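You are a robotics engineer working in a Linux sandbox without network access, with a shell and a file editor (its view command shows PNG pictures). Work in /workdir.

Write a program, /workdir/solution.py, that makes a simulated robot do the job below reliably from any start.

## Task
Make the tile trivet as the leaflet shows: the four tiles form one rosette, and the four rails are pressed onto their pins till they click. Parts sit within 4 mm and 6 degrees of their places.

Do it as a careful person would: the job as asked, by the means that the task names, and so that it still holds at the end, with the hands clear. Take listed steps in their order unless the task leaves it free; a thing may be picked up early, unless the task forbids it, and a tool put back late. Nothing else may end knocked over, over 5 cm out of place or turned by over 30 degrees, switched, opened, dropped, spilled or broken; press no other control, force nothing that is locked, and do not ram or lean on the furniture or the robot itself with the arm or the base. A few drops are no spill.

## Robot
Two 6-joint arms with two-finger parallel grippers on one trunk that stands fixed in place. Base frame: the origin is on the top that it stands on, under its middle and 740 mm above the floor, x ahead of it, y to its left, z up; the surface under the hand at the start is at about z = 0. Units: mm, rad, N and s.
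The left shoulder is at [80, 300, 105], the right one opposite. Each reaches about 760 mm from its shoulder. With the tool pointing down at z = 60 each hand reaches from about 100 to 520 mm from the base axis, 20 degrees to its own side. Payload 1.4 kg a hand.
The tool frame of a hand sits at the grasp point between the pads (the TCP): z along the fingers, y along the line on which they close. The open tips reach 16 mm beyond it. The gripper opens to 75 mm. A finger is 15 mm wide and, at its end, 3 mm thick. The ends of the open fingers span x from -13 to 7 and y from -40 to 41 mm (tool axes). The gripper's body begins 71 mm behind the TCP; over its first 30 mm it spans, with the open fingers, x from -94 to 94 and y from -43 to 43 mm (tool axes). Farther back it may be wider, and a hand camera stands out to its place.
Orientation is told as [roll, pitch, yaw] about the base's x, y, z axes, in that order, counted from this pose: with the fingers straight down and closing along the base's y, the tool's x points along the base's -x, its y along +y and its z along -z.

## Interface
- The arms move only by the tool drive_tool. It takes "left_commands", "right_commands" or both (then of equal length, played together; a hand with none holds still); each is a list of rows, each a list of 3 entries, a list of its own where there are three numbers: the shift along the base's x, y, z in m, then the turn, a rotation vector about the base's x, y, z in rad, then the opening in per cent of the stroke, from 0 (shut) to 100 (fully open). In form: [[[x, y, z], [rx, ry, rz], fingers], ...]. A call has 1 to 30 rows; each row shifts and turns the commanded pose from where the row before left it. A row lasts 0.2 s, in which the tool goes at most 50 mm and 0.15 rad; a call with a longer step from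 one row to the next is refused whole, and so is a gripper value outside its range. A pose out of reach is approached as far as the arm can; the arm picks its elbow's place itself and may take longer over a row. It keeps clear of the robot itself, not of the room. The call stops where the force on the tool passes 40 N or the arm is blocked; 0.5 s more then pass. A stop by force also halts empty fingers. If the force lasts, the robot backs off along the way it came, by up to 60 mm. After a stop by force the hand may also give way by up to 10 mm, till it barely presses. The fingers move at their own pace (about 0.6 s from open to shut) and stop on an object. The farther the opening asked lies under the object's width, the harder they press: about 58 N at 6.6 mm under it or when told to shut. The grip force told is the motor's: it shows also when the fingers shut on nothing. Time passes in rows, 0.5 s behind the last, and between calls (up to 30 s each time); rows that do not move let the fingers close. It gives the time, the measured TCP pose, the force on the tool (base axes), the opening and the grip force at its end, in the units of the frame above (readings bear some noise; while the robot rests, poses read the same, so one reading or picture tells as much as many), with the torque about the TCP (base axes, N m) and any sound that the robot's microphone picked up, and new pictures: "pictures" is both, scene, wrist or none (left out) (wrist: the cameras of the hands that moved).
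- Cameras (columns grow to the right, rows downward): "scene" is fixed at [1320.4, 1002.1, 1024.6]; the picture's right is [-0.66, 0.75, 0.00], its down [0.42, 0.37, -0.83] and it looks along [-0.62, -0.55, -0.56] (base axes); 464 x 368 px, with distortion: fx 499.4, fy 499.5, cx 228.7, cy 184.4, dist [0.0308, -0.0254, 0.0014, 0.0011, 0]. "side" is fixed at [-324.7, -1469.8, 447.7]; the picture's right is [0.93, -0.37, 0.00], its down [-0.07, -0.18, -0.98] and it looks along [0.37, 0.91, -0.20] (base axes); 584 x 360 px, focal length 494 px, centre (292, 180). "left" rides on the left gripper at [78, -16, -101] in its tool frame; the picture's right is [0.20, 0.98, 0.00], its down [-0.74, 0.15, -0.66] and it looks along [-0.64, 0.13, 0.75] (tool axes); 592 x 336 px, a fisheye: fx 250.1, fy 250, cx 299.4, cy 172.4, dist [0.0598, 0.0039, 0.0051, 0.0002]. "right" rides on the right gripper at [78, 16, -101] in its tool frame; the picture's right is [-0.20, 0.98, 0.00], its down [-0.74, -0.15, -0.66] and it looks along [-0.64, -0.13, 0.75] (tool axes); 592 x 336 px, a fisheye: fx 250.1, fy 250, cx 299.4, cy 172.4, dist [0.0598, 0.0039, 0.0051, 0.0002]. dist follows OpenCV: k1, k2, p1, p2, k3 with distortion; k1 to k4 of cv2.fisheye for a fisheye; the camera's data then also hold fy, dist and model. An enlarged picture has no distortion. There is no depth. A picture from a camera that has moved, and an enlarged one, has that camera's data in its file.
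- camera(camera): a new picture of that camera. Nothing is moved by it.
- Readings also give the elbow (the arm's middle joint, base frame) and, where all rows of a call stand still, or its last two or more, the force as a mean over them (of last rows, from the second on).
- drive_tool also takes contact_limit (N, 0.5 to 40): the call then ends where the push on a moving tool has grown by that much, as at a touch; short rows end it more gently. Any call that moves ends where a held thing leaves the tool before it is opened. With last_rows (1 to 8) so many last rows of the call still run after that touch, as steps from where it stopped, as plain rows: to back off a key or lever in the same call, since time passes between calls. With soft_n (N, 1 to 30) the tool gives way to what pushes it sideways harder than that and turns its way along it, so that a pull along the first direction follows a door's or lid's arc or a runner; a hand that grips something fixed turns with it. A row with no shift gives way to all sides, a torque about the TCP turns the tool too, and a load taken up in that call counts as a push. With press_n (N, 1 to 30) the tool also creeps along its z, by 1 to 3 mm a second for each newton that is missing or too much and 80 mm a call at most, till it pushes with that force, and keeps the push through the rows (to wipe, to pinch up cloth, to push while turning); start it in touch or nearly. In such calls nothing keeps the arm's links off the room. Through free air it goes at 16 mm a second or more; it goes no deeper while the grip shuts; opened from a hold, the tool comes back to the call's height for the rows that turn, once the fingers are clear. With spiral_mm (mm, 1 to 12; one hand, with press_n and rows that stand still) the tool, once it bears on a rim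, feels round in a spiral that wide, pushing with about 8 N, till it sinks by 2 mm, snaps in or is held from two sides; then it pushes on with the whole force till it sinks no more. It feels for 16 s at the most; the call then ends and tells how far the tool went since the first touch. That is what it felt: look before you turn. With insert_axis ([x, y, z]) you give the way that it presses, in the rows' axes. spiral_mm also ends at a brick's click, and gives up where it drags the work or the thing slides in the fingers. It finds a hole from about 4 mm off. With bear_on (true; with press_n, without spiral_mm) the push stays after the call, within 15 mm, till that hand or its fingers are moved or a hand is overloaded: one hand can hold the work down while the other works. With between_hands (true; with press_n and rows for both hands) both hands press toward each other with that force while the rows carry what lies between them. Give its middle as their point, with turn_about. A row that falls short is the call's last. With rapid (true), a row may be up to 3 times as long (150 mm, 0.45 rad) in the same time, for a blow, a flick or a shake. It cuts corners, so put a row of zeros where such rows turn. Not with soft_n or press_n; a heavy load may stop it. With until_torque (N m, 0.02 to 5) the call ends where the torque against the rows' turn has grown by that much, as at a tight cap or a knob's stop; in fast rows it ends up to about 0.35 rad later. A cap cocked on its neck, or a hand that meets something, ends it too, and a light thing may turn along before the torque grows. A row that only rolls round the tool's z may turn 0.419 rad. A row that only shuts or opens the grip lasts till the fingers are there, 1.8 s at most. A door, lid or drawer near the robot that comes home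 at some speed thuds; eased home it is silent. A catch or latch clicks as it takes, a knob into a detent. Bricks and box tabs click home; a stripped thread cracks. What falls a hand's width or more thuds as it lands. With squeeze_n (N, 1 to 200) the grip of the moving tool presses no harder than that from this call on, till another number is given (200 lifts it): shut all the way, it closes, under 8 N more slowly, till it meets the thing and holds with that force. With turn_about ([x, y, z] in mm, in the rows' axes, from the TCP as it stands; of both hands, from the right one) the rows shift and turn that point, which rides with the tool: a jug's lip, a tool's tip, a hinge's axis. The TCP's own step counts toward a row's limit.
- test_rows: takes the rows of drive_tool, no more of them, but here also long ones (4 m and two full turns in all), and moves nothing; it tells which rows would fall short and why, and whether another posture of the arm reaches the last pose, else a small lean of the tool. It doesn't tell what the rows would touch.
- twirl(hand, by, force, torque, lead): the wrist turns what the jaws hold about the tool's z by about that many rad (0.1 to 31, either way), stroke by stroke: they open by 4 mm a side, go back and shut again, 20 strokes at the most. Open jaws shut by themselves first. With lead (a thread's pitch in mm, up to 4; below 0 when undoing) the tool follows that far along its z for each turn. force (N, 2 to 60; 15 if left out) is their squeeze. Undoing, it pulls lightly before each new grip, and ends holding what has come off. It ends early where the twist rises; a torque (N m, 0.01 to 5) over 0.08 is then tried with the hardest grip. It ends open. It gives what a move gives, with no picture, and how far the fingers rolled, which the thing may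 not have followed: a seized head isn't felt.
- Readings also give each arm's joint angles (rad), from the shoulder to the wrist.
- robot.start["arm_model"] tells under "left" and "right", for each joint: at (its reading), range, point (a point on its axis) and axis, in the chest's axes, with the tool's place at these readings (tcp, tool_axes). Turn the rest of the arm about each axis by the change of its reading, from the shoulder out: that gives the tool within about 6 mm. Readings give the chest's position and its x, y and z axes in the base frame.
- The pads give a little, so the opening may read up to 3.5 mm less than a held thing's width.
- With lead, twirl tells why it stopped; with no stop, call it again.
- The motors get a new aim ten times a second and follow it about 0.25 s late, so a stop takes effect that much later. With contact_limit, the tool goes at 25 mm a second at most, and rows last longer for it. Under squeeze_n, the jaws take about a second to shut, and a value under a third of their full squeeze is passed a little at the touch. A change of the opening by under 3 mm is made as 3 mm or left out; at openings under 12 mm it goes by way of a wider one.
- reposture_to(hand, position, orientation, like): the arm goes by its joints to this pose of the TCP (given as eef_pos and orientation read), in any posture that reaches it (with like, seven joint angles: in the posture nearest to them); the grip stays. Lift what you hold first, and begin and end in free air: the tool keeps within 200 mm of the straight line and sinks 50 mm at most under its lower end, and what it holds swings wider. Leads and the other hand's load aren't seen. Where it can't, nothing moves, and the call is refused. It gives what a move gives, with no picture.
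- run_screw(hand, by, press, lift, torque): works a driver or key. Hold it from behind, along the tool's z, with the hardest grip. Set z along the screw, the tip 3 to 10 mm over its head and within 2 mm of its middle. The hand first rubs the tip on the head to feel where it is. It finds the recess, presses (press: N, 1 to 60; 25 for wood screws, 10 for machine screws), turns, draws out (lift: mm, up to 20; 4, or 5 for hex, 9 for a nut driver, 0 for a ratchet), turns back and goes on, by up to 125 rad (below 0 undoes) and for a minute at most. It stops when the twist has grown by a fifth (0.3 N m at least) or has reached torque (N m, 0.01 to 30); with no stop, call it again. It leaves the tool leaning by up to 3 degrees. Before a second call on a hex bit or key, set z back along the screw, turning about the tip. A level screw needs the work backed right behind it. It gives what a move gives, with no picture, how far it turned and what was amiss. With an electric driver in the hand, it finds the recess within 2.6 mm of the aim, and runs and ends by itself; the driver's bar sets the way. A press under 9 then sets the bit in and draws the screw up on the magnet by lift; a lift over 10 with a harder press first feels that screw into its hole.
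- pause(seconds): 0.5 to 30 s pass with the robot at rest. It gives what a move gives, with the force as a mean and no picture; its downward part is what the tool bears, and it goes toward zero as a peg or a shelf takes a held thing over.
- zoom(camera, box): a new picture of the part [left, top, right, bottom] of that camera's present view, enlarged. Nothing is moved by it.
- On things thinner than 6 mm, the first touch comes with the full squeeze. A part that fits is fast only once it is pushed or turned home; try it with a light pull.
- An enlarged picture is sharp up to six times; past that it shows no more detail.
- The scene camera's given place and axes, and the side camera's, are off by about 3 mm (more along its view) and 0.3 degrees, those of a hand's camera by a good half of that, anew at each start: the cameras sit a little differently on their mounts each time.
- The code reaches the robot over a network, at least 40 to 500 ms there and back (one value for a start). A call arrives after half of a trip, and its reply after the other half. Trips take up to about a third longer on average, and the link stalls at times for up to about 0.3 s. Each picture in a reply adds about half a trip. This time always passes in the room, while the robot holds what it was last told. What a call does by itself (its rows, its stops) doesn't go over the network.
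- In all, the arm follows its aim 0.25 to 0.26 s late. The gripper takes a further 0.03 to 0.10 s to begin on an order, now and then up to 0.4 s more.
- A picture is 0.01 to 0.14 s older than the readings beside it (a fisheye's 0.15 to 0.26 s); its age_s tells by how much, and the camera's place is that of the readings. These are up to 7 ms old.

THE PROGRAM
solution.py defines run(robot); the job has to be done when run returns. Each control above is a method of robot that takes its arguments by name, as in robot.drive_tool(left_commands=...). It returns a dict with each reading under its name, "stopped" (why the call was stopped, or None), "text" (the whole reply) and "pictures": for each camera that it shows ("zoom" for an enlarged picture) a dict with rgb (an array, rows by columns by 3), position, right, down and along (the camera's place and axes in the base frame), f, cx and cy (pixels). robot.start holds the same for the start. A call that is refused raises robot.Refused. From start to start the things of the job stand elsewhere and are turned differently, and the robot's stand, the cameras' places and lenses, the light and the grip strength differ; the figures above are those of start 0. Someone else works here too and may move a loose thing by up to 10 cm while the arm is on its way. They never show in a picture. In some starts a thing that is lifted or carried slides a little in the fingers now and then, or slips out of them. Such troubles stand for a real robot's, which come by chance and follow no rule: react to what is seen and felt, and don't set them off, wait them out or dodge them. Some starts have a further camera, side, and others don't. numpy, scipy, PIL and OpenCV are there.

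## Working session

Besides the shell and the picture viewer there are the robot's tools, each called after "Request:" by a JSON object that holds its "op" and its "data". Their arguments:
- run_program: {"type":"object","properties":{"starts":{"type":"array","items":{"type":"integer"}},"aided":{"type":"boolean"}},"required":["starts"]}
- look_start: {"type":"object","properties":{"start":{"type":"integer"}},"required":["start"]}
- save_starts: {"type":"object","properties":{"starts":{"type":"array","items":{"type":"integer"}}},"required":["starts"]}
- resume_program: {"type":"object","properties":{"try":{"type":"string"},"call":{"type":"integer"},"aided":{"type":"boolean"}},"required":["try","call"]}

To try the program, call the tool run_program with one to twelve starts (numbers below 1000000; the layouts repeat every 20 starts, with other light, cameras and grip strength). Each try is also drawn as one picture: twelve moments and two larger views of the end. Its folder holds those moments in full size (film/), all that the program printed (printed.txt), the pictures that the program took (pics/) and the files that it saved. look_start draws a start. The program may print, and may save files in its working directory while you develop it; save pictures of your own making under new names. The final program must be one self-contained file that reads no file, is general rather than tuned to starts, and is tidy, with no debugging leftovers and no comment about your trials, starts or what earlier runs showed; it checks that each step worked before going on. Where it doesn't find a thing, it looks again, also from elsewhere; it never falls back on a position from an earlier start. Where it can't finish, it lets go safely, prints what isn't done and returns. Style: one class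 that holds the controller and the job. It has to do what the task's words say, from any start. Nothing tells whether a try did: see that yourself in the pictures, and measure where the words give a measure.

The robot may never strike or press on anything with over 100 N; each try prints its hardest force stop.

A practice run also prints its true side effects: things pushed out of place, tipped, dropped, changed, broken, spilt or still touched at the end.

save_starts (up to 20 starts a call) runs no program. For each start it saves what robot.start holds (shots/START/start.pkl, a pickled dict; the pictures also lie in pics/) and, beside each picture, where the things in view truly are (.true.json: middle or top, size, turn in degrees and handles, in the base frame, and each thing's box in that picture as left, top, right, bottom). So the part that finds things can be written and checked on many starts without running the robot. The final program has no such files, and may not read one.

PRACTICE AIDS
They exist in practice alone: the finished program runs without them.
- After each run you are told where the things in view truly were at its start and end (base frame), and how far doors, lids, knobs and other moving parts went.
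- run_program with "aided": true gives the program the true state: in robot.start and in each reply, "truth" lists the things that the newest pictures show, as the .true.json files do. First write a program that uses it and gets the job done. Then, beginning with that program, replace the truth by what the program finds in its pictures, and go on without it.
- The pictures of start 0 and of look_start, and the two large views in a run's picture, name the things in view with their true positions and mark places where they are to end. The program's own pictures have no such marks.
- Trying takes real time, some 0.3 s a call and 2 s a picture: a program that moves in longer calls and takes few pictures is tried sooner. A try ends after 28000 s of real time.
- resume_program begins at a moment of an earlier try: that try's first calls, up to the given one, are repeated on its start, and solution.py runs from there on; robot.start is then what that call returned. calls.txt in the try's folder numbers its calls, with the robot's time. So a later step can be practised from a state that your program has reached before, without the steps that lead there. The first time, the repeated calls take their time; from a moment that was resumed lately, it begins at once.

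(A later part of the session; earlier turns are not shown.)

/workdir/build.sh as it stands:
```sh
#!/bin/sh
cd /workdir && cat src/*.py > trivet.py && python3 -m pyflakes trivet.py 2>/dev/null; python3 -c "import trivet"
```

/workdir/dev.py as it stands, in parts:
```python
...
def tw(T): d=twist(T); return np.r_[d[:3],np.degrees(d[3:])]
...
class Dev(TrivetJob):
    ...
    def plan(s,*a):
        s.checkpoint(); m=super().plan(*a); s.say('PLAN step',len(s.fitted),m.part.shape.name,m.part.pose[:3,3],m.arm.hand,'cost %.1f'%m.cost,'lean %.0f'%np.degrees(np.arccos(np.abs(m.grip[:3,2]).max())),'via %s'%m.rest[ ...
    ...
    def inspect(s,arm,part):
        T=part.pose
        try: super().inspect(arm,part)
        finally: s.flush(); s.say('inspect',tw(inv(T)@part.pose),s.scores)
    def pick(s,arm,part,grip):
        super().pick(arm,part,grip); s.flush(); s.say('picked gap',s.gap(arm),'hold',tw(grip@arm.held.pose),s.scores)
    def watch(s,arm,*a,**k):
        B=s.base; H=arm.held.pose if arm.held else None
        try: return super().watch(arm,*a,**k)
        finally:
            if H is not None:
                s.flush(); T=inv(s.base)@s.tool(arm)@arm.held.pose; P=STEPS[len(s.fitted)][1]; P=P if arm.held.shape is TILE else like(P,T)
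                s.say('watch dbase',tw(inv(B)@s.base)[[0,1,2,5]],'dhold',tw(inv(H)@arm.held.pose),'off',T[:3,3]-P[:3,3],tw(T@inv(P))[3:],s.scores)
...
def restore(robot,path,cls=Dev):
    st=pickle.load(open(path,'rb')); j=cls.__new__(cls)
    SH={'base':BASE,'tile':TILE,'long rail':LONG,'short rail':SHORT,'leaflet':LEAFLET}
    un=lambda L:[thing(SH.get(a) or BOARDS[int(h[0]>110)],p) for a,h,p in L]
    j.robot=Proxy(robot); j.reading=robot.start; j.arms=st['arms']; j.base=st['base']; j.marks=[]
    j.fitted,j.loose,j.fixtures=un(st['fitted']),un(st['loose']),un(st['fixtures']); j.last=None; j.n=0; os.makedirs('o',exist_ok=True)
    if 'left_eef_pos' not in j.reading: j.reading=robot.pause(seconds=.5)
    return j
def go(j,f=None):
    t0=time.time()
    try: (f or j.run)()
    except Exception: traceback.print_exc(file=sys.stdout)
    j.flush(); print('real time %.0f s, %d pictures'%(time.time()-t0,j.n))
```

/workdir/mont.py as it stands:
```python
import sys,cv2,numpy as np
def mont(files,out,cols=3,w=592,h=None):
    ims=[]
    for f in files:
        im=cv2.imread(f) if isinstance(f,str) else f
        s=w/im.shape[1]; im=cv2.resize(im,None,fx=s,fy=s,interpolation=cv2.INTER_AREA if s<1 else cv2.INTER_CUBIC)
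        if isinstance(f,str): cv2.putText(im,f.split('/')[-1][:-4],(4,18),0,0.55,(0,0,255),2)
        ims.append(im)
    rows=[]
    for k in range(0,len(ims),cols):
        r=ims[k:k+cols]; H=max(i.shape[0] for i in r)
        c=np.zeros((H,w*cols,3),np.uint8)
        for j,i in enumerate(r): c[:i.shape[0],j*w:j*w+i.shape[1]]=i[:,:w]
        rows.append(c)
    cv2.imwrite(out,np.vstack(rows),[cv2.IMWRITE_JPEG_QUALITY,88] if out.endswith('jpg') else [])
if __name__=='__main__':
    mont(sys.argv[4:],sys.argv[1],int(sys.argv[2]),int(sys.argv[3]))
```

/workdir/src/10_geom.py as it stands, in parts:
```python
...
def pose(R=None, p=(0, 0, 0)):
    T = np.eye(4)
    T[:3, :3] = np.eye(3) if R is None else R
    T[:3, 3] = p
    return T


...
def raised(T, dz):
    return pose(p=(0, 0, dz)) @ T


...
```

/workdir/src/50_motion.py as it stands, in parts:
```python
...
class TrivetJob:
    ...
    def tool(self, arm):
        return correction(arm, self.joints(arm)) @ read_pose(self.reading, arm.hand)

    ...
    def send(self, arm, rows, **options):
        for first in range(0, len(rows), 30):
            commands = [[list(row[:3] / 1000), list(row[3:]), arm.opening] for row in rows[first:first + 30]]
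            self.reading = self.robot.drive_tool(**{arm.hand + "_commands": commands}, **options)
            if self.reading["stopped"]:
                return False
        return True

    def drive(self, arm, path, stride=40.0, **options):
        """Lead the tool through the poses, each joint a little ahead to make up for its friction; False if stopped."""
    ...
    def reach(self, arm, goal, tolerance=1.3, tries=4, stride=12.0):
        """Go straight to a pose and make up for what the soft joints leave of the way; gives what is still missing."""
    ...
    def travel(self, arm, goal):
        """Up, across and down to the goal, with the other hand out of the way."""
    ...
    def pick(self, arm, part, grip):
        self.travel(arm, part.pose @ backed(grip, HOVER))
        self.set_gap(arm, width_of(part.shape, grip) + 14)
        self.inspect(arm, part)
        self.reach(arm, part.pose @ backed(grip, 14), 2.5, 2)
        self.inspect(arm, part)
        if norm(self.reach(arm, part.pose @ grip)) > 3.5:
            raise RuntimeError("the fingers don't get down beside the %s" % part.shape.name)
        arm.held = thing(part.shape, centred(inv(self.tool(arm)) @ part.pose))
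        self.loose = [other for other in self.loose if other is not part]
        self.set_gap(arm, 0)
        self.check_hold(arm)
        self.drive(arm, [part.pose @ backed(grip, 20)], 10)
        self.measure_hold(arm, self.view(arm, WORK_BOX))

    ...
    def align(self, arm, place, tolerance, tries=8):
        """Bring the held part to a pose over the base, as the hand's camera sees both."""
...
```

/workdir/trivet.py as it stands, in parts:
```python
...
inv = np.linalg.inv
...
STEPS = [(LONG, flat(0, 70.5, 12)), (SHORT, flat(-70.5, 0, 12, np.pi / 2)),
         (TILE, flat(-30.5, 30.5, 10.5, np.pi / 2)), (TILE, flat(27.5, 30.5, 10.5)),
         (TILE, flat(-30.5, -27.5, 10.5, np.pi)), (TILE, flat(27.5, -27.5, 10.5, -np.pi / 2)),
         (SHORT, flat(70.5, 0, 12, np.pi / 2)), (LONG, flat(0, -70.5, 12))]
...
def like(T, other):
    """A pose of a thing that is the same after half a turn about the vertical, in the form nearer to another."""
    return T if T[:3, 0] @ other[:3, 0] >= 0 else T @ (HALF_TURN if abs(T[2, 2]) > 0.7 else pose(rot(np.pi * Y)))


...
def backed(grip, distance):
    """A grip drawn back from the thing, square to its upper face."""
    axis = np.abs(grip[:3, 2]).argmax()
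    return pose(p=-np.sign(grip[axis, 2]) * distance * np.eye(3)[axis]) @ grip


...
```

```bash
cd /workdir && grep -v -E '^(left_|right_|chest|right joints|left joints)' runs/015_start26/printed.txt | cut -c1-220 | head -70; wc -l trivet.py; ls src
```

```text
 34/ 14 survey base [268.66 -46.55] -110.4 loose [('t', [465, 223, 10]), ('t', [321, 155, 15]), ('t', [208, 285, 10]), ('t', [205, 174, 12]), ('l', [423, -351, 14]), ('l', [209, -286, 16]), ('s', [298, -230, 17]), ('s', 
 34/ 14 PLAN step 0 long rail [ 209.2  -285.56   15.89] right cost 0.4 lean 0 
 37/ 15 inspect [0.18 0.02 0.58 0.   0.21 0.02] 0.82/1.00
 39/ 16 inspect [ 0.07 -0.73  0.13  0.    0.12 -0.02] 0.80/1.00
 43/ 17 picked gap 20.9 hold [-0.22 -0.48 -0.78 -0.37 -0.67  0.18] 0.81/0.68
 45/ 18 watch dbase [ 0.24 -0.12  0.91  0.19] dhold [-0.09  0.12  0.01 -0.06  0.1  -0.12] off [ 1.51 -0.83 26.47] [ 0.2  -0.09 -0.09] 0.90/0.70 0.83/0.49
 49/ 19 watch dbase [ 0.11  0.36  0.05 -0.14] dhold [-0.07  0.04  0.23 -0.03  0.12 -0.01] off [-0.12 -0.65 13.28] [ 0.06 -0.12  0.2 ] 0.87/0.70 0.80/0.48
 51/ 20 watch dbase [ 0.18  0.22 -0.3  -0.07] dhold [ 0.    0.01  0.03 -0.01  0.02  0.  ] off [-0.14 -0.57 13.57] [ 0.12 -0.26  0.28] 0.87/0.68 0.80/0.48
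descent miss [ 0.19 -0.03 -0.8 ] [-3.8, -3.1, -1.6]
 57/ 21 measure dbase [-0.32  0.22 -0.49 -0.11] off [-0.14 -0.32  3.82] [1.88 1.21 0.27] 0.87/0.56 0.95/0.58
before press [ 0.14  0.32  3.82 -0.03 -0.02  0.  ]
press 8 [0.86 0.21 1.5 ] time: 88.0
press 15 [0.64 0.1  0.1 ] time: 89.9
heard: snap
press 22 [ 0.79  0.3  -0.33] time: 91.8
press 30 [ 0.06  0.56 -1.64] time: 93.7
 66/ 22 measure dbase [ 0.9  -0.14 -0.72 -0.02] off [-0.29 -0.5   3.04] [2.31 1.46 0.46] 0.83/0.52 0.95/0.55
after press [ 0.29  0.5   3.04 -0.04 -0.03  0.01]
 66/ 22 PLAN step 1 short rail [ 298.1  -229.85   16.85] right cost 0.0 lean 0 
 69/ 23 inspect [-0.48 -1.36 -0.2   0.    0.17 -0.12] 0.81/1.00
 71/ 24 inspect [ 3.   -0.31 -1.98  0.   -1.36  0.53] 0.72/1.00
 75/ 25 picked gap 20.9 hold [-1.34 -0.29  1.15 -0.28  0.8   0.2 ] 0.88/0.79
 77/ 26 watch dbase [-0.93 -1.92  0.43  0.39] dhold [-0.26  0.23  0.61  0.14  0.46 -0.08] off [ 0.82  1.   27.34] [ 0.2  -0.44 -0.67] 0.90/0.79 0.91/0.50
 81/ 27 watch dbase [ 0.15  0.43  0.49 -0.14] dhold [ 0.03 -0.04 -0.08 -0.06 -0.11  0.02] off [ 0.06 -0.67 10.81] [-0.2  -0.34  0.17] 0.89/0.79 0.90/0.43
 85/ 28 watch dbase [-0.14 -0.15  0.4   0.05] dhold [-0.02  0.02  0.05 -0.01  0.05  0.  ] off [ 0.22 -0.35 13.27] [ 0.06 -0.18 -0.16] 0.88/0.79 0.88/0.46
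descent miss [-0.65 -1.25 -4.29] [-0.9, 1.9, 0.2]
 88/ 29 watch dbase [ 0.24  0.65  0.21 -0.05] dhold [-0.02  0.01  0.04 -0.01 -0.01  0.01] off [ 2.3  -0.77 10.79] [ 0.02 -0.63  0.01] 0.88/0.79 0.88/0.46
 92/ 30 watch dbase [ 0.06  0.67 -0.23 -0.07] dhold [ 0.01 -0.01 -0.01  0.    0.02 -0.04] off [-0.21 -0.99 14.19] [-0.09  0.02  0.16] 0.88/0.79 0.88/0.46
 96/ 31 watch dbase [ 0.33  0.25 -0.18 -0.19] dhold [ 0.01 -0.   -0.02  0.   -0.    0.01] off [-0.26 -0.75 14.79] [-0.1  -0.01  0.07] 0.87/0.79 0.88/0.46
descent miss [-1.08 -2.27 -4.83] [-0.6, 0.2, 1.9]
 99/ 32 watch dbase [-0.26 -1.41 -0.23  0.19] dhold [-0.39  0.1   0.61 -0.06  0.6  -0.13] off [ 1.73  0.85 11.32] [ 0.76  0.05 -0.36] 0.86/0.79 0.89/0.43
103/ 33 watch dbase [-0.    0.46 -0.05 -0.01] dhold [ 0.38 -0.09 -0.61  0.07 -0.57  0.13] off [ 0.44 -0.98 12.29] [-0.49 -0.24  0.3 ] 0.88/0.79 0.89/0.43
107/ 34 watch dbase [ 0.05  0.59  0.15 -0.11] dhold [-0.02 -0.02  0.02  0.01  0.01 -0.03] off [-0.3   0.4  14.08] [-0.13 -0.05  0.03] 0.88/0.79 0.90/0.43
descent miss [ 0.13 -0.26 -1.81] [1.2, 1.6, 1.3]
113/ 35 measure dbase [-0.07 -1.3  -0.33  0.31] off [0.08 1.32 5.6 ] [-1.84  1.57 -0.24] 0.91/0.52 0.87/0.50
before press [-1.32  0.08  5.6  -0.03 -0.03 -0.  ]
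press 8 [ 0.41 -0.2   1.6 ] time: 144.1
press 15 [-0.62  0.    0.64] time: 146.0
press 22 [ 0.09  0.01 -0.69] time: 147.9
heard: snap
press 30 [ 0.37 -0.03 -1.86] time: 149.8
122/ 36 measure dbase [ 0.14  0.51 -0.01 -0.36] off [0.22 1.02 4.31] [-3.59  2.29  0.3 ] 0.90/0.44 0.92/0.46
after press [-1.02  0.22  4.31 -0.04 -0.06  0.01]
122/ 36 PLAN step 2 tile [207.77 285.4    9.84] left cost 0.4 lean 0 
127/ 37 inspect [-0.  0. -0.  0.  0. -0.] 0.22/1.00
Traceback (most recent call last):
  File "/workdir/dev.py", line 96, in go
    try: (f or j.run)()
         ~~~~~~~~~~~~^^
  File "/workdir/trivet.py", line 1112, in run
    self.fit_part(shape, place)
    ~~~~~~~~~~~~~^^^^^^^^^^^^^^
  File "/workdir/trivet.py", line 1091, in fit_part
    self.pick(arm, move.part, move.grip)
    ~~~~~~~~~^^^^^^^^^^^^^^^^^^^^^^^^^^^
  File "/workdir/dev.py", line 72, in pick
    super().pick(arm,part,grip); s.flush(); s.say('picked gap',s.gap(arm),'hold',tw(grip@arm.held.pose),s.scores)
    ~~~~~~~~~~~~^^^^^^^^^^^^^^^
  File "/workdir/trivet.py", line 976, in pick
    self.inspect(arm, part)
    ~~~~~~~~~~~~^^^^^^^^^^^
  File "/workdir/dev.py", line 69, in inspect
    try: super().inspect(arm,part)
         ~~~~~~~~~~~~~~~^^^^^^^^^^
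  File "/workdir/trivet.py", line 887, in inspect
    raise RuntimeError("the %s isn't where it was" % part.shape.name)
RuntimeError: the tile isn't where it was
real time 190 s, 37 pictures
1118 trivet.py
00_head.py
10_geom.py
20_shapes.py
30_vision.py
40_plan.py
50_motion.py
```

```bash
cd /workdir && wc -l src/*; cd runs/015_start26/o && python3 /workdir/mont.py /workdir/v/m.jpg 3 592 017.jpg 020.jpg 021.jpg 022.jpg 034.jpg 036.jpg
```

```text
   18 src/00_head.py
  151 src/10_geom.py
  176 src/20_shapes.py
  277 src/30_vision.py
  125 src/40_plan.py
  371 src/50_motion.py
 1118 total
```

View /workdir/v/m.jpg

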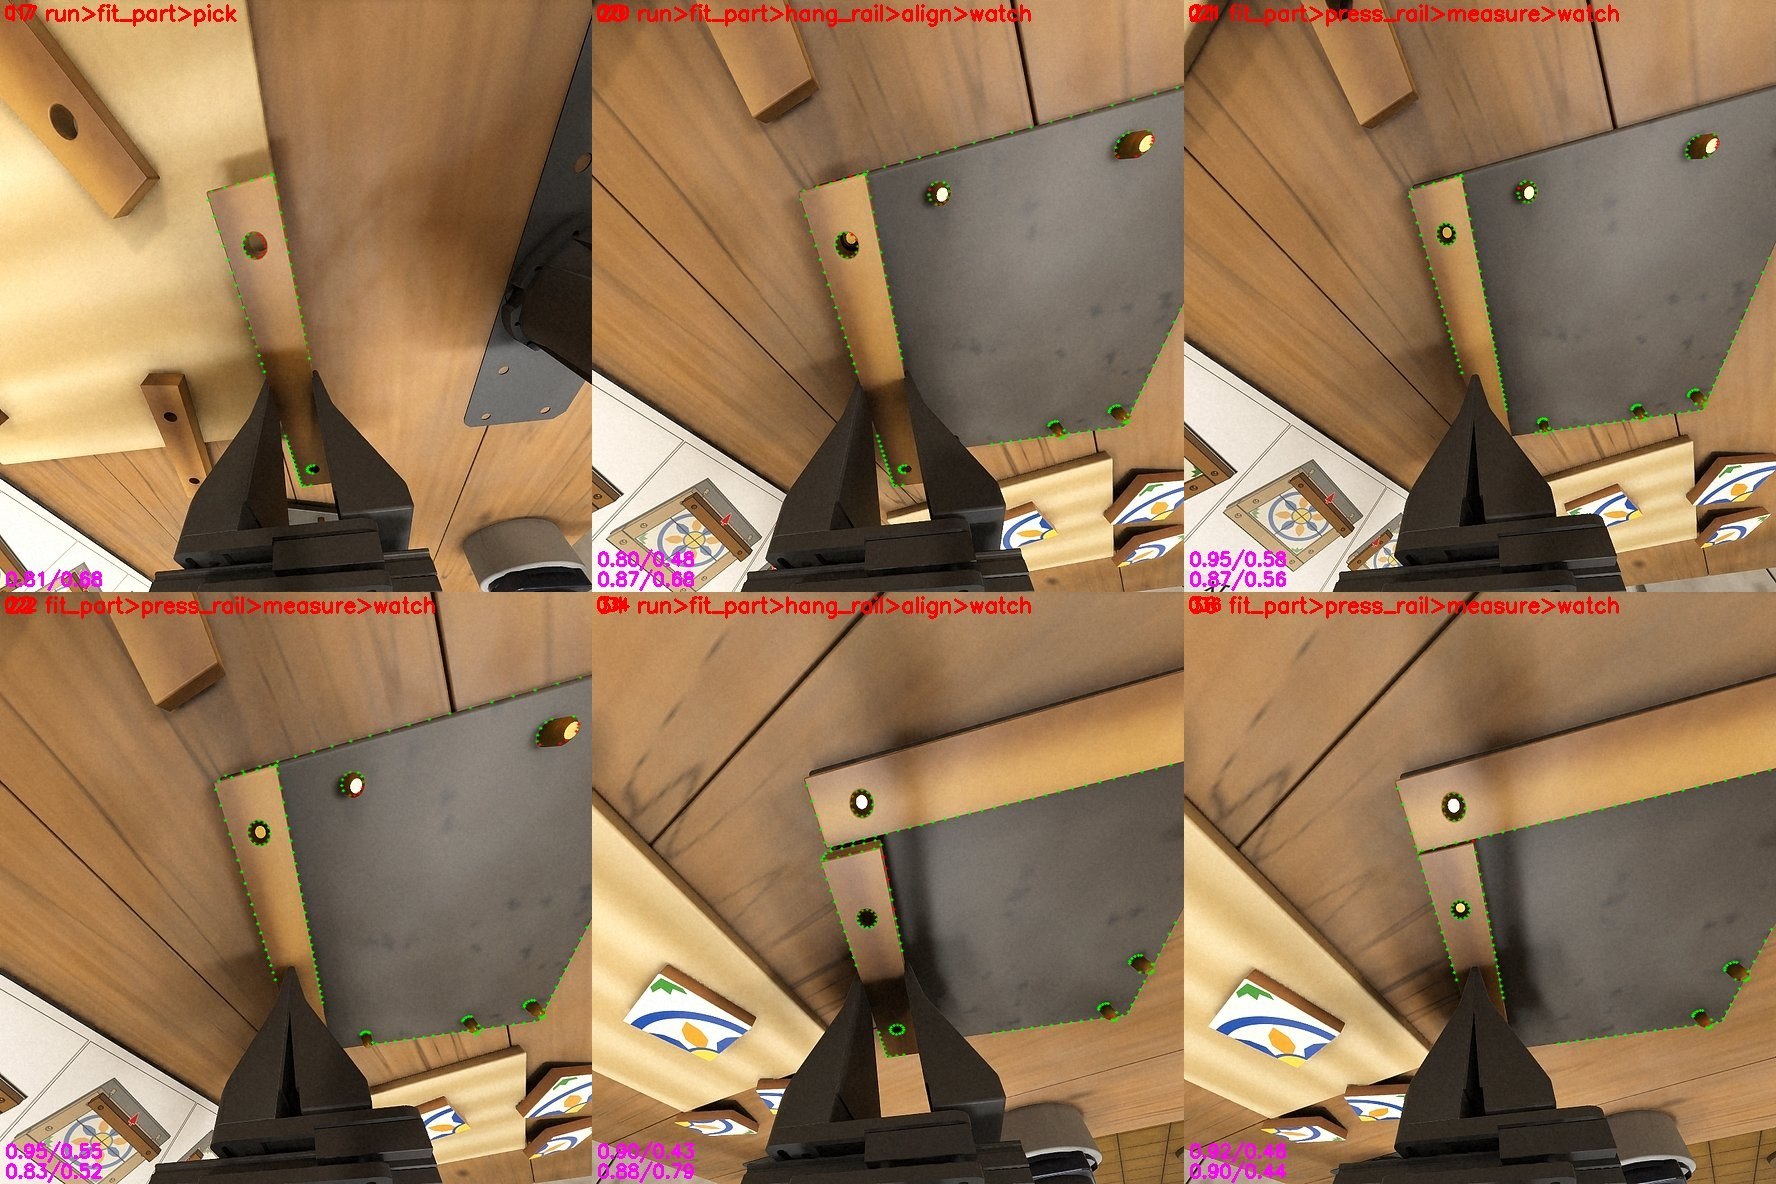

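```bash
cd /workdir
python3 - <<'E'
p='/workdir/src/50_motion.py'; s=open(p).read()
s=s.replace('''        self.reach(arm, part.pose @ backed(grip, 14), 2.5, 2)
        self.inspect(arm, part)
''','''        self.reach(arm, part.pose @ backed(grip, 12), 2.5, 2)
''')
open(p,'w').write(s)
E
./build.sh
cat > solution.py <<'E'
import sys; sys.path.insert(0,'/workdir')
from dev import *
def run(robot):
    j=restore(robot,'/workdir/runs/015_start26/state34.pkl')
    def f():
        shape,place=STEPS[0]
        m=j.plan(shape,place); arm=m.arm
        j.pick(arm,m.part,m.grip); place=like(place,inv(j.base)@m.goal)
        j.travel(arm,j.base@raised(place,28)@inv(arm.held.pose))
        def off(tag):
            T=inv(j.base)@j.tool(arm)@arm.held.pose
            extra=[l for l in j.reading['text'].split('\n') if not l.startswith(('left','right','chest'))]
            print('  ',tag,T[:3,3]-place[:3,3],tw(T@inv(place))[3:],j.reading['right_ft_force'],extra)
        for k,(d,spiral) in enumerate([((0,0),0),((0,0),0),((0,2.8),0),((2.8,0),4),((0,-3),4),((-2,2),4)]):
            P=pose(p=d+(0,))@place
            j.align(arm,raised(P,13.5),0.9); off('hover')
            j.send(arm,[np.zeros(6)]*3,press_n=4,insert_axis=[0,0,-1]); off('press4')
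            if spiral:
                j.send(arm,[np.zeros(6)]*2,press_n=5,spiral_mm=spiral,insert_axis=[0,0,-1]); off('spiral'); print(list(j.reading))
            j.watch(arm)
            if 'snap' in j.reading['text']: break
            j.drive(arm,[raised(j.tool(arm),16)],4); off('lift')
    go(j,f)
E
```

```text
(no output)
```

Request:
{"op": "resume_program", "data": {"try": "015_start26", "call": 34}}

```text
start 26: the program ran to its end; ended at 191 s after 112 calls; force stops 0; side effects: tv long1 is still touched; picture: runs/016_start26/film.png
truly, at the start (base frame, mm): trivet base middle [269.0, -46.0, 11.0], turned 70.0 degrees; patterned tile middle [207.0, 284.0, 10.0], turned 154.0 degrees; patterned tile middle [204.0, 173.0, 11.0], turned -125.0 degrees; patterned tile middle [464.0, 223.0, 11.0], turned 5.0 degrees; patterned tile middle [321.0, 154.0, 15.0], turned -82.0 degrees; long rail middle [423.0, -351.0, 17.0], turned 88.0 degrees; short rail middle [299.0, -229.0, 17.0], turned -10.0 degrees; long rail middle [209.0, -285.0, 17.0], turned -88.0 degrees; short rail middle [284.0, -421.0, 17.0], turned -155.0 degrees; rail board middle [335.0, -323.0, 5.0], turned -90.0 degrees; tile board middle [335.0, 189.0, 5.0], turned -94.0 degrees; jar carrier middle [575.0, -413.0, 16.0], turned -90.0 degrees; trivet leaflet middle [585.0, -89.0, 133.0], turned -88.0 degrees
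truly, at the end (base frame, mm): trivet base middle [269.0, -46.0, 11.0], turned 70.0 degrees; patterned tile middle [207.0, 284.0, 10.0], turned 154.0 degrees; patterned tile middle [204.0, 173.0, 11.0], turned -125.0 degrees; patterned tile middle [464.0, 223.0, 11.0], turned 5.0 degrees; patterned tile middle [321.0, 154.0, 15.0], turned -82.0 degrees; long rail middle [423.0, -351.0, 17.0], turned 88.0 degrees; short rail middle [299.0, -229.0, 17.0], turned -10.0 degrees; long rail middle [339.0, -71.0, 29.0], turned -110.0 degrees; short rail middle [284.0, -421.0, 17.0], turned -155.0 degrees; trivet leaflet middle [585.0, -89.0, 133.0], turned -88.0 degrees; rail board middle [335.0, -323.0, 5.0], turned -90.0 degrees; tile board middle [335.0, 189.0, 5.0], turned -94.0 degrees; jar carrier middle [575.0, -413.0, 16.0], turned -90.0 degrees
05  0.01] off [-0.16 -3.81 14.34] [-0.09  0.22 -0.11] 0.90/0.69 0.86/0.44
   hover [-0.16 -3.81 14.34] [-0.09  0.22 -0.11] [-3.0, -3.6, -1.1] ['time: 145.8']
   press4 [-0.82 -3.21 10.45] [ 0.02  0.34 -0.1 ] [3.6, 2.5, 3.9] ['time: 147.4']
   spiral [-0.78 -2.73  9.31] [-0.11  1.49 -0.08] [-2.8, -1.8, 6.3] ['time: 164.5', 'the right tool went since the first touch: [0.3, -0.5, -0.7]']
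['stopped', 'text', 'time', 'left_eef_pos', 'left_orientation', 'left_ft_force', 'left_mean force', 'left_moment', 'left_finger_gap', 'left_grip_force', 'left_joint angles', 'left_elbow', 'right_eef_pos', 'right_orientation', 'right_ft_force', 'right_mean force', 'right_moment', 'right_finger_gap', 'right_grip_force', 'right_joint angles', 'right_elbow', "right joints allow a turn about the tool's z of", 'the right tool went since the first touch', 'chest position', 'chest axes', 'pictures']
102/ 31 watch dbase [-0.13  0.7  -0.84  0.16] dhold [ 0.03 -0.02  0.59 -0.01  1.42  0.06] off [-0.47 -3.35 10.58] [-0.23  0.06 -0.18] 0.90/0.70 0.84/0.43
   lift [ 0.7  -3.54 13.  ] [-0.62 -0.64 -0.24] [-4.3, -4.9, -0.1] ['time: 166.5']
104/ 32 watch dbase [ 0.58 -0.07  0.57 -0.11] dhold [-0.15  0.06  0.29 -0.05  0.17 -0.04] off [ 0.15 -3.56 12.8 ] [-0.51 -0.8  -0.17] 0.90/0.69 0.86/0.44
108/ 33 watch dbase [-0.78  0.69  0.7  -0.3 ] dhold [ 0.32 -0.07 -0.43  0.14 -0.44  0.06] off [-1.72  2.07 11.8 ] [-0.03  0.18  0.12] 0.91/0.70 0.89/0.42
   hover [-1.72  2.07 11.8 ] [-0.03  0.18  0.12] [1.8, 2.3, -0.6] ['time: 169.6']
   press4 [-2.74  2.95 10.3 ] [0.36 0.94 0.24] [2.6, 2.5, 3.3] ['time: 171.2']
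   spiral [-3.32  3.08  8.63] [-0.07  2.54  0.29] [0.3, 1.1, 8.7] ['time: 188.5', 'the right tool went since the first touch: [0.4, -0.3, -0.7]']
['stopped', 'text', 'time', 'left_eef_pos', 'left_orientation', 'left_ft_force', 'left_mean force', 'left_moment', 'left_finger_gap', 'left_grip_force', 'left_joint angles', 'left_elbow', 'right_eef_pos', 'right_orientation', 'right_ft_force', 'right_mean force', 'right_moment', 'right_finger_gap', 'right_grip_force', 'right_joint angles', 'right_elbow', "right joints allow a turn about the tool's z of", 'the right tool went since the first touch', 'chest position', 'chest axes', 'pictures']
111/ 34 watch dbase [ 0.23 -0.   -1.03  0.29] dhold [ 0.5  -0.23 -0.42  0.26  1.88  0.1 ] off [-3.64  3.42  8.95] [-0.56  0.79  0.11] 0.85/0.69 0.88/0.40
   lift [-0.84  4.82 10.48] [-0.65 -0.54  0.03] [-6.3, -5.8, -2.2] ['time: 190.5']
real time 198 s, 34 pictures
```

```bash
cd /workdir && cut -c1-420 runs/016*/printed.txt | head -60
```

```text
  0/  0 PLAN step 0 long rail [ 209.2  -285.56   15.89] right cost 0.4 lean 0 
  3/  1 inspect [ 0.24 -0.16  0.61 -0.    0.28  0.09] 0.82/1.00
  8/  2 picked gap 20.9 hold [-0.5  -0.45 -0.45 -0.42 -0.48  0.19] 0.79/0.69
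 10/  3 watch dbase [ 0.44 -0.04  0.52  0.14] dhold [-0.01  0.05 -0.27  0.01 -0.13 -0.08] off [ 0.62 -0.74 26.94] [0.55 0.39 0.14] 0.90/0.70 0.83/0.49
 14/  4 watch dbase [-0.05  0.4  -0.24 -0.03] dhold [-0.09  0.04  0.26 -0.04  0.14 -0.02] off [-0.77 -0.85 12.76] [ 0.17 -0.34  0.32] 0.86/0.71 0.84/0.48
 18/  5 watch dbase [ 0.29  0.64  0.22 -0.2 ] dhold [-0.01  0.01  0.06 -0.01  0.06 -0.01] off [-0.1  -1.05 13.68] [ 0.13 -0.13  0.22] 0.87/0.71 0.78/0.48
 20/  6 watch dbase [ 0.09 -0.09  0.17  0.04] dhold [ 0.08 -0.03 -0.14  0.03 -0.1   0.02] off [ 0.58 -0.06 13.16] [ 0.05  0.16 -0.09] 0.87/0.71 0.81/0.46
   hover [ 0.58 -0.06 13.16] [ 0.05  0.16 -0.09] [-0.2, 0.9, 0.7] ['time: 67.2']
   press4 [-0.49 -0.06  6.8 ] [0.27 0.57 0.04] [2.7, 2.3, 1.4] ['time: 68.8']
 22/  7 watch dbase [-0.48 -0.45 -0.91 -0.02] dhold [-0.06  0.02  0.13 -0.05  0.1  -0.02] off [-0.03  0.41  7.72] [0.23 0.31 0.04] 0.88/0.71 0.78/0.46
   lift [ 0.17  2.06 24.95] [ 0.34  0.54 -0.07] [-0.2, -0.8, -1.3] ['time: 71.0']
 24/  8 watch dbase [ 0.65  0.22  0.79 -0.04] dhold [ 0.01  0.01 -0.03  0.04 -0.02 -0.01] off [-0.5   1.78 24.24] [ 0.38  0.62 -0.03] 0.90/0.71 0.84/0.49
 28/  9 watch dbase [-0.83 -1.08 -0.14  0.31] dhold [ 0.05 -0.04 -0.06 -0.   -0.02  0.01] off [ 0.43  0.7  12.64] [ 0.03 -0.05 -0.18] 0.87/0.71 0.81/0.46
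 32/ 10 watch dbase [ 0.26 -0.45 -0.18 -0.05] dhold [-0.01  0.01  0.01  0.    0.01  0.01] off [ 0.22  0.57 13.44] [ 0.08 -0.23  0.11] 0.87/0.71 0.81/0.46
   hover [ 0.22  0.57 13.44] [ 0.08 -0.23  0.11] [-1.2, -0.5, -0.1] ['time: 77.3']
   press4 [-0.95  0.13  9.35] [0.19 0.   0.23] [0.8, 0.5, 0.6] ['time: 78.9']
 34/ 11 watch dbase [-0.57  0.53  0.16 -0.03] dhold [-0.06  0.02  0.06 -0.03 -0.03  0.  ] off [-0.35 -0.38  9.11] [0.11 0.04 0.26] 0.87/0.69 0.81/0.46
   lift [-0.7  -0.11 22.17] [-0.12 -0.25  0.19] [-1.1, -1.7, -1.1] ['time: 80.9']
 36/ 12 watch dbase [ 0.92 -0.29  0.59 -0.03] dhold [ 0.04 -0.01 -0.05  0.04  0.01 -0.  ] off [-1.57  0.13 21.67] [-0.05 -0.05  0.22] 0.90/0.69 0.85/0.49
 40/ 13 watch dbase [ 0.16  1.68 -0.22 -0.2 ] dhold [ 0.02 -0.02 -0.07 -0.01 -0.06  0.01] off [ 0.52  0.37 13.26] [-0.18  0.04  0.25] 0.88/0.71 0.82/0.46
 44/ 14 watch dbase [ 0.31 -0.24 -0.01  0.01] dhold [-0.06  0.04  0.17 -0.03  0.11 -0.04] off [-0.07  3.84 14.19] [ 0.28 -0.23 -0.2 ] 0.91/0.71 0.82/0.46
 48/ 15 watch dbase [-0.53 -0.64  0.01  0.12] dhold [ 0.1  -0.05 -0.28  0.1  -0.2   0.1 ] off [ 1.37  2.74 11.31] [-0.39 -0.21  0.17] 0.90/0.69 0.80/0.45
 52/ 16 watch dbase [-0.58 -0.37 -0.04  0.1 ] dhold [-0.11  0.07  0.34 -0.11  0.23 -0.09] off [-0.23  3.72 17.01] [ 0.12 -0.06 -0.11] 0.90/0.69 0.79/0.48
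 56/ 17 watch dbase [ 0.26 -0.29 -0.14  0.15] dhold [ 0.1  -0.07 -0.29  0.1  -0.2   0.08] off [ 0.81  2.6  11.01] [-0.04  0.05  0.16] 0.89/0.69 0.82/0.45
 58/ 18 watch dbase [ 0.09 -0.34  0.19 -0.14] dhold [-0.08  0.05  0.21 -0.1   0.14 -0.05] off [-0.61  3.22 13.97] [0.17 0.01 0.13] 0.91/0.69 0.80/0.47
   hover [-0.61  3.22 13.97] [0.17 0.01 0.13] [-1.2, 0.2, -2.1] ['time: 97.2']
   press4 [-1.95  3.83  9.89] [0.39 0.3  0.14] [1.3, 1.2, 0.9] ['time: 98.8']
 60/ 19 watch dbase [-0.67  0.43 -0.63 -0.  ] dhold [ 0.03 -0.04 -0.12  0.    0.06  0.  ] off [-1.32  3.47 10.31] [0.3  0.22 0.14] 0.91/0.71 0.82/0.46
   lift [-0.45  3.34 20.57] [ 0.08 -0.19  0.13] [-0.5, -0.8, -1.5] ['time: 100.8']
 62/ 20 watch dbase [ 0.83 -0.13  0.36 -0.03] dhold [-0.03  0.03  0.12  0.    0.11 -0.02] off [-1.28  3.43 20.36] [ 0.11 -0.29  0.14] 0.90/0.71 0.85/0.49
 66/ 21 watch dbase [-0.81  0.51 -0.65 -0.04] dhold [ 0.08 -0.02 -0.11  0.02 -0.12  0.05] off [ 3.5  -0.49 15.54] [0.07 0.09 0.13] 0.91/0.69 0.86/0.44
 70/ 22 watch dbase [ 0.7   1.17  0.99 -0.19] dhold [-0.01 -0.01 -0.01 -0.    0.04 -0.01] off [ 1.97 -0.91 11.03] [-0.43  0.04  0.06] 0.91/0.71 0.81/0.46
 74/ 23 watch dbase [ 0.12 -0.44 -0.95  0.02] dhold [ 0.01 -0.01 -0.03 -0.   -0.05  0.  ] off [ 2.95  1.23 15.16] [0.28 0.11 0.06] 0.91/0.71 0.87/0.43
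 78/ 24 watch dbase [-0.6  -0.62  0.24  0.16] dhold [-0.    0.    0.03  0.    0.05 -0.  ] off [ 2.85  1.06 11.8 ] [ 0.2   0.14 -0.16] 0.90/0.71 0.86/0.43
 82/ 25 watch dbase [ 0.53 -1.03 -0.14  0.09] dhold [-0.01 -0.    0.03 -0.01 -0.02 -0.02] off [ 3.62  0.04 10.94] [ 0.   -0.2  -0.17] 0.91/0.71 0.84/0.43
 86/ 26 watch dbase [-0.33 -0.23  0.48  0.07] dhold [ 0.01  0.   -0.05  0.03 -0.03  0.03] off [ 3.64  0.14 12.96] [-0.15 -0.16  0.07] 0.90/0.69 0.85/0.43
   hover [ 3.64  0.14 12.96] [-0.15 -0.16  0.07] [-1.7, -1.3, -0.6] ['time: 119.0']
   press4 [1.92 0.51 9.79] [0.07 0.25 0.08] [2.9, 2.1, 2.3] ['time: 120.5']
   spiral [2.73 2.53 8.57] [-0.29  1.52  0.16] [-2.6, -1.9, 7.5] ['time: 137.8', 'the right tool went since the first touch: [0.3, -0.4, -0.8]']
['stopped', 'text', 'time', 'left_eef_pos', 'left_orientation', 'left_ft_force', 'left_mean force', 'left_moment', 'left_finger_gap', 'left_grip_force', 'left_joint angles', 'left_elbow', 'right_eef_pos', 'right_orientation', 'right_ft_force', 'right_mean force', 'right_moment', 'right_finger_gap', 'right_grip_force', 'right_joint angles', 'right_elbow', "right joints allow a turn about the tool's z of", 'the right t
 89/ 27 watch dbase [-0.28  1.87 -1.58 -0.28] dhold [-0.04 -0.    0.85  0.02  1.4  -0.07] off [ 2.64  0.69 11.  ] [-0.31 -0.09  0.38] 0.90/0.70 0.86/0.43
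   lift [ 1.39  2.1  14.07] [-0.31 -0.15  0.32] [-3.4, -2.1, -3.3] ['time: 139.9']
 91/ 28 watch dbase [ 1.03  0.16  1.39 -0.05] dhold [-0.07  0.01  0.17 -0.03  0.1  -0.04] off [ 0.4   1.98 12.71] [-0.4  -0.19  0.34] 0.89/0.69 0.88/0.43
 95/ 29 watch dbase [-0.97 -1.65 -0.36  0.09] dhold [ 0.06 -0.01 -0.09  0.03 -0.1   0.03] off [ 3.55 -2.11 12.51] [ 0.26 -0.26 -0.08] 0.90/0.70 0.86/0.43
 99/ 30 watch dbase [-0.17  0.02 -0.08  0.05] dhold [-0.09  0.    0.05 -0.02 -0.05  0.01] off [-0.16 -3.81 14.34] [-0.09  0.22 -0.11] 0.90/0.69 0.86/0.44
   hover [-0.16 -3.81 14.34] [-0.09  0.22 -0.11] [-3.0, -3.6, -1.1] ['time: 145.8']
   press4 [-0.82 -3.21 10.45] [ 0.02  0.34 -0.1 ] [3.6, 2.5, 3.9] ['time: 147.4']
   spiral [-0.78 -2.73  9.31] [-0.11  1.49 -0.08] [-2.8, -1.8, 6.3] ['time: 164.5', 'the right tool went since the first touch: [0.3, -0.5, -0.7]']
['stopped', 'text', 'time', 'left_eef_pos', 'left_orientation', 'left_ft_force', 'left_mean force', 'left_moment', 'left_finger_gap', 'left_grip_force', 'left_joint angles', 'left_elbow', 'right_eef_pos', 'right_orientation', 'right_ft_force', 'right_mean force', 'right_moment', 'right_finger_gap', 'right_grip_force', 'right_joint angles', 'right_elbow', "right joints allow a turn about the tool's z of", 'the right t
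102/ 31 watch dbase [-0.13  0.7  -0.84  0.16] dhold [ 0.03 -0.02  0.59 -0.01  1.42  0.06] off [-0.47 -3.35 10.58] [-0.23  0.06 -0.18] 0.90/0.70 0.84/0.43
   lift [ 0.7  -3.54 13.  ] [-0.62 -0.64 -0.24] [-4.3, -4.9, -0.1] ['time: 166.5']
104/ 32 watch dbase [ 0.58 -0.07  0.57 -0.11] dhold [-0.15  0.06  0.29 -0.05  0.17 -0.04] off [ 0.15 -3.56 12.8 ] [-0.51 -0.8  -0.17] 0.90/0.69 0.86/0.44
108/ 33 watch dbase [-0.78  0.69  0.7  -0.3 ] dhold [ 0.32 -0.07 -0.43  0.14 -0.44  0.06] off [-1.72  2.07 11.8 ] [-0.03  0.18  0.12] 0.91/0.70 0.89/0.42
   hover [-1.72  2.07 11.8 ] [-0.03  0.18  0.12] [1.8, 2.3, -0.6] ['time: 169.6']
   press4 [-2.74  2.95 10.3 ] [0.36 0.94 0.24] [2.6, 2.5, 3.3] ['time: 171.2']
   spiral [-3.32  3.08  8.63] [-0.07  2.54  0.29] [0.3, 1.1, 8.7] ['time: 188.5', 'the right tool went since the first touch: [0.4, -0.3, -0.7]']
['stopped', 'text', 'time', 'left_eef_pos', 'left_orientation', 'left_ft_force', 'left_mean force', 'left_moment', 'left_finger_gap', 'left_grip_force', 'left_joint angles', 'left_elbow', 'right_eef_pos', 'right_orientation', 'right_ft_force', 'right_mean force', 'right_moment', 'right_finger_gap', 'right_grip_force', 'right_joint angles', 'right_elbow', "right joints allow a turn about the tool's z of", 'the right t
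111/ 34 watch dbase [ 0.23 -0.   -1.03  0.29] dhold [ 0.5  -0.23 -0.42  0.26  1.88  0.1 ] off [-3.64  3.42  8.95] [-0.56  0.79  0.11] 0.85/0.69 0.88/0.40
   lift [-0.84  4.82 10.48] [-0.65 -0.54  0.03] [-6.3, -5.8, -2.2] ['time: 190.5']
real time 198 s, 34 pictures
```

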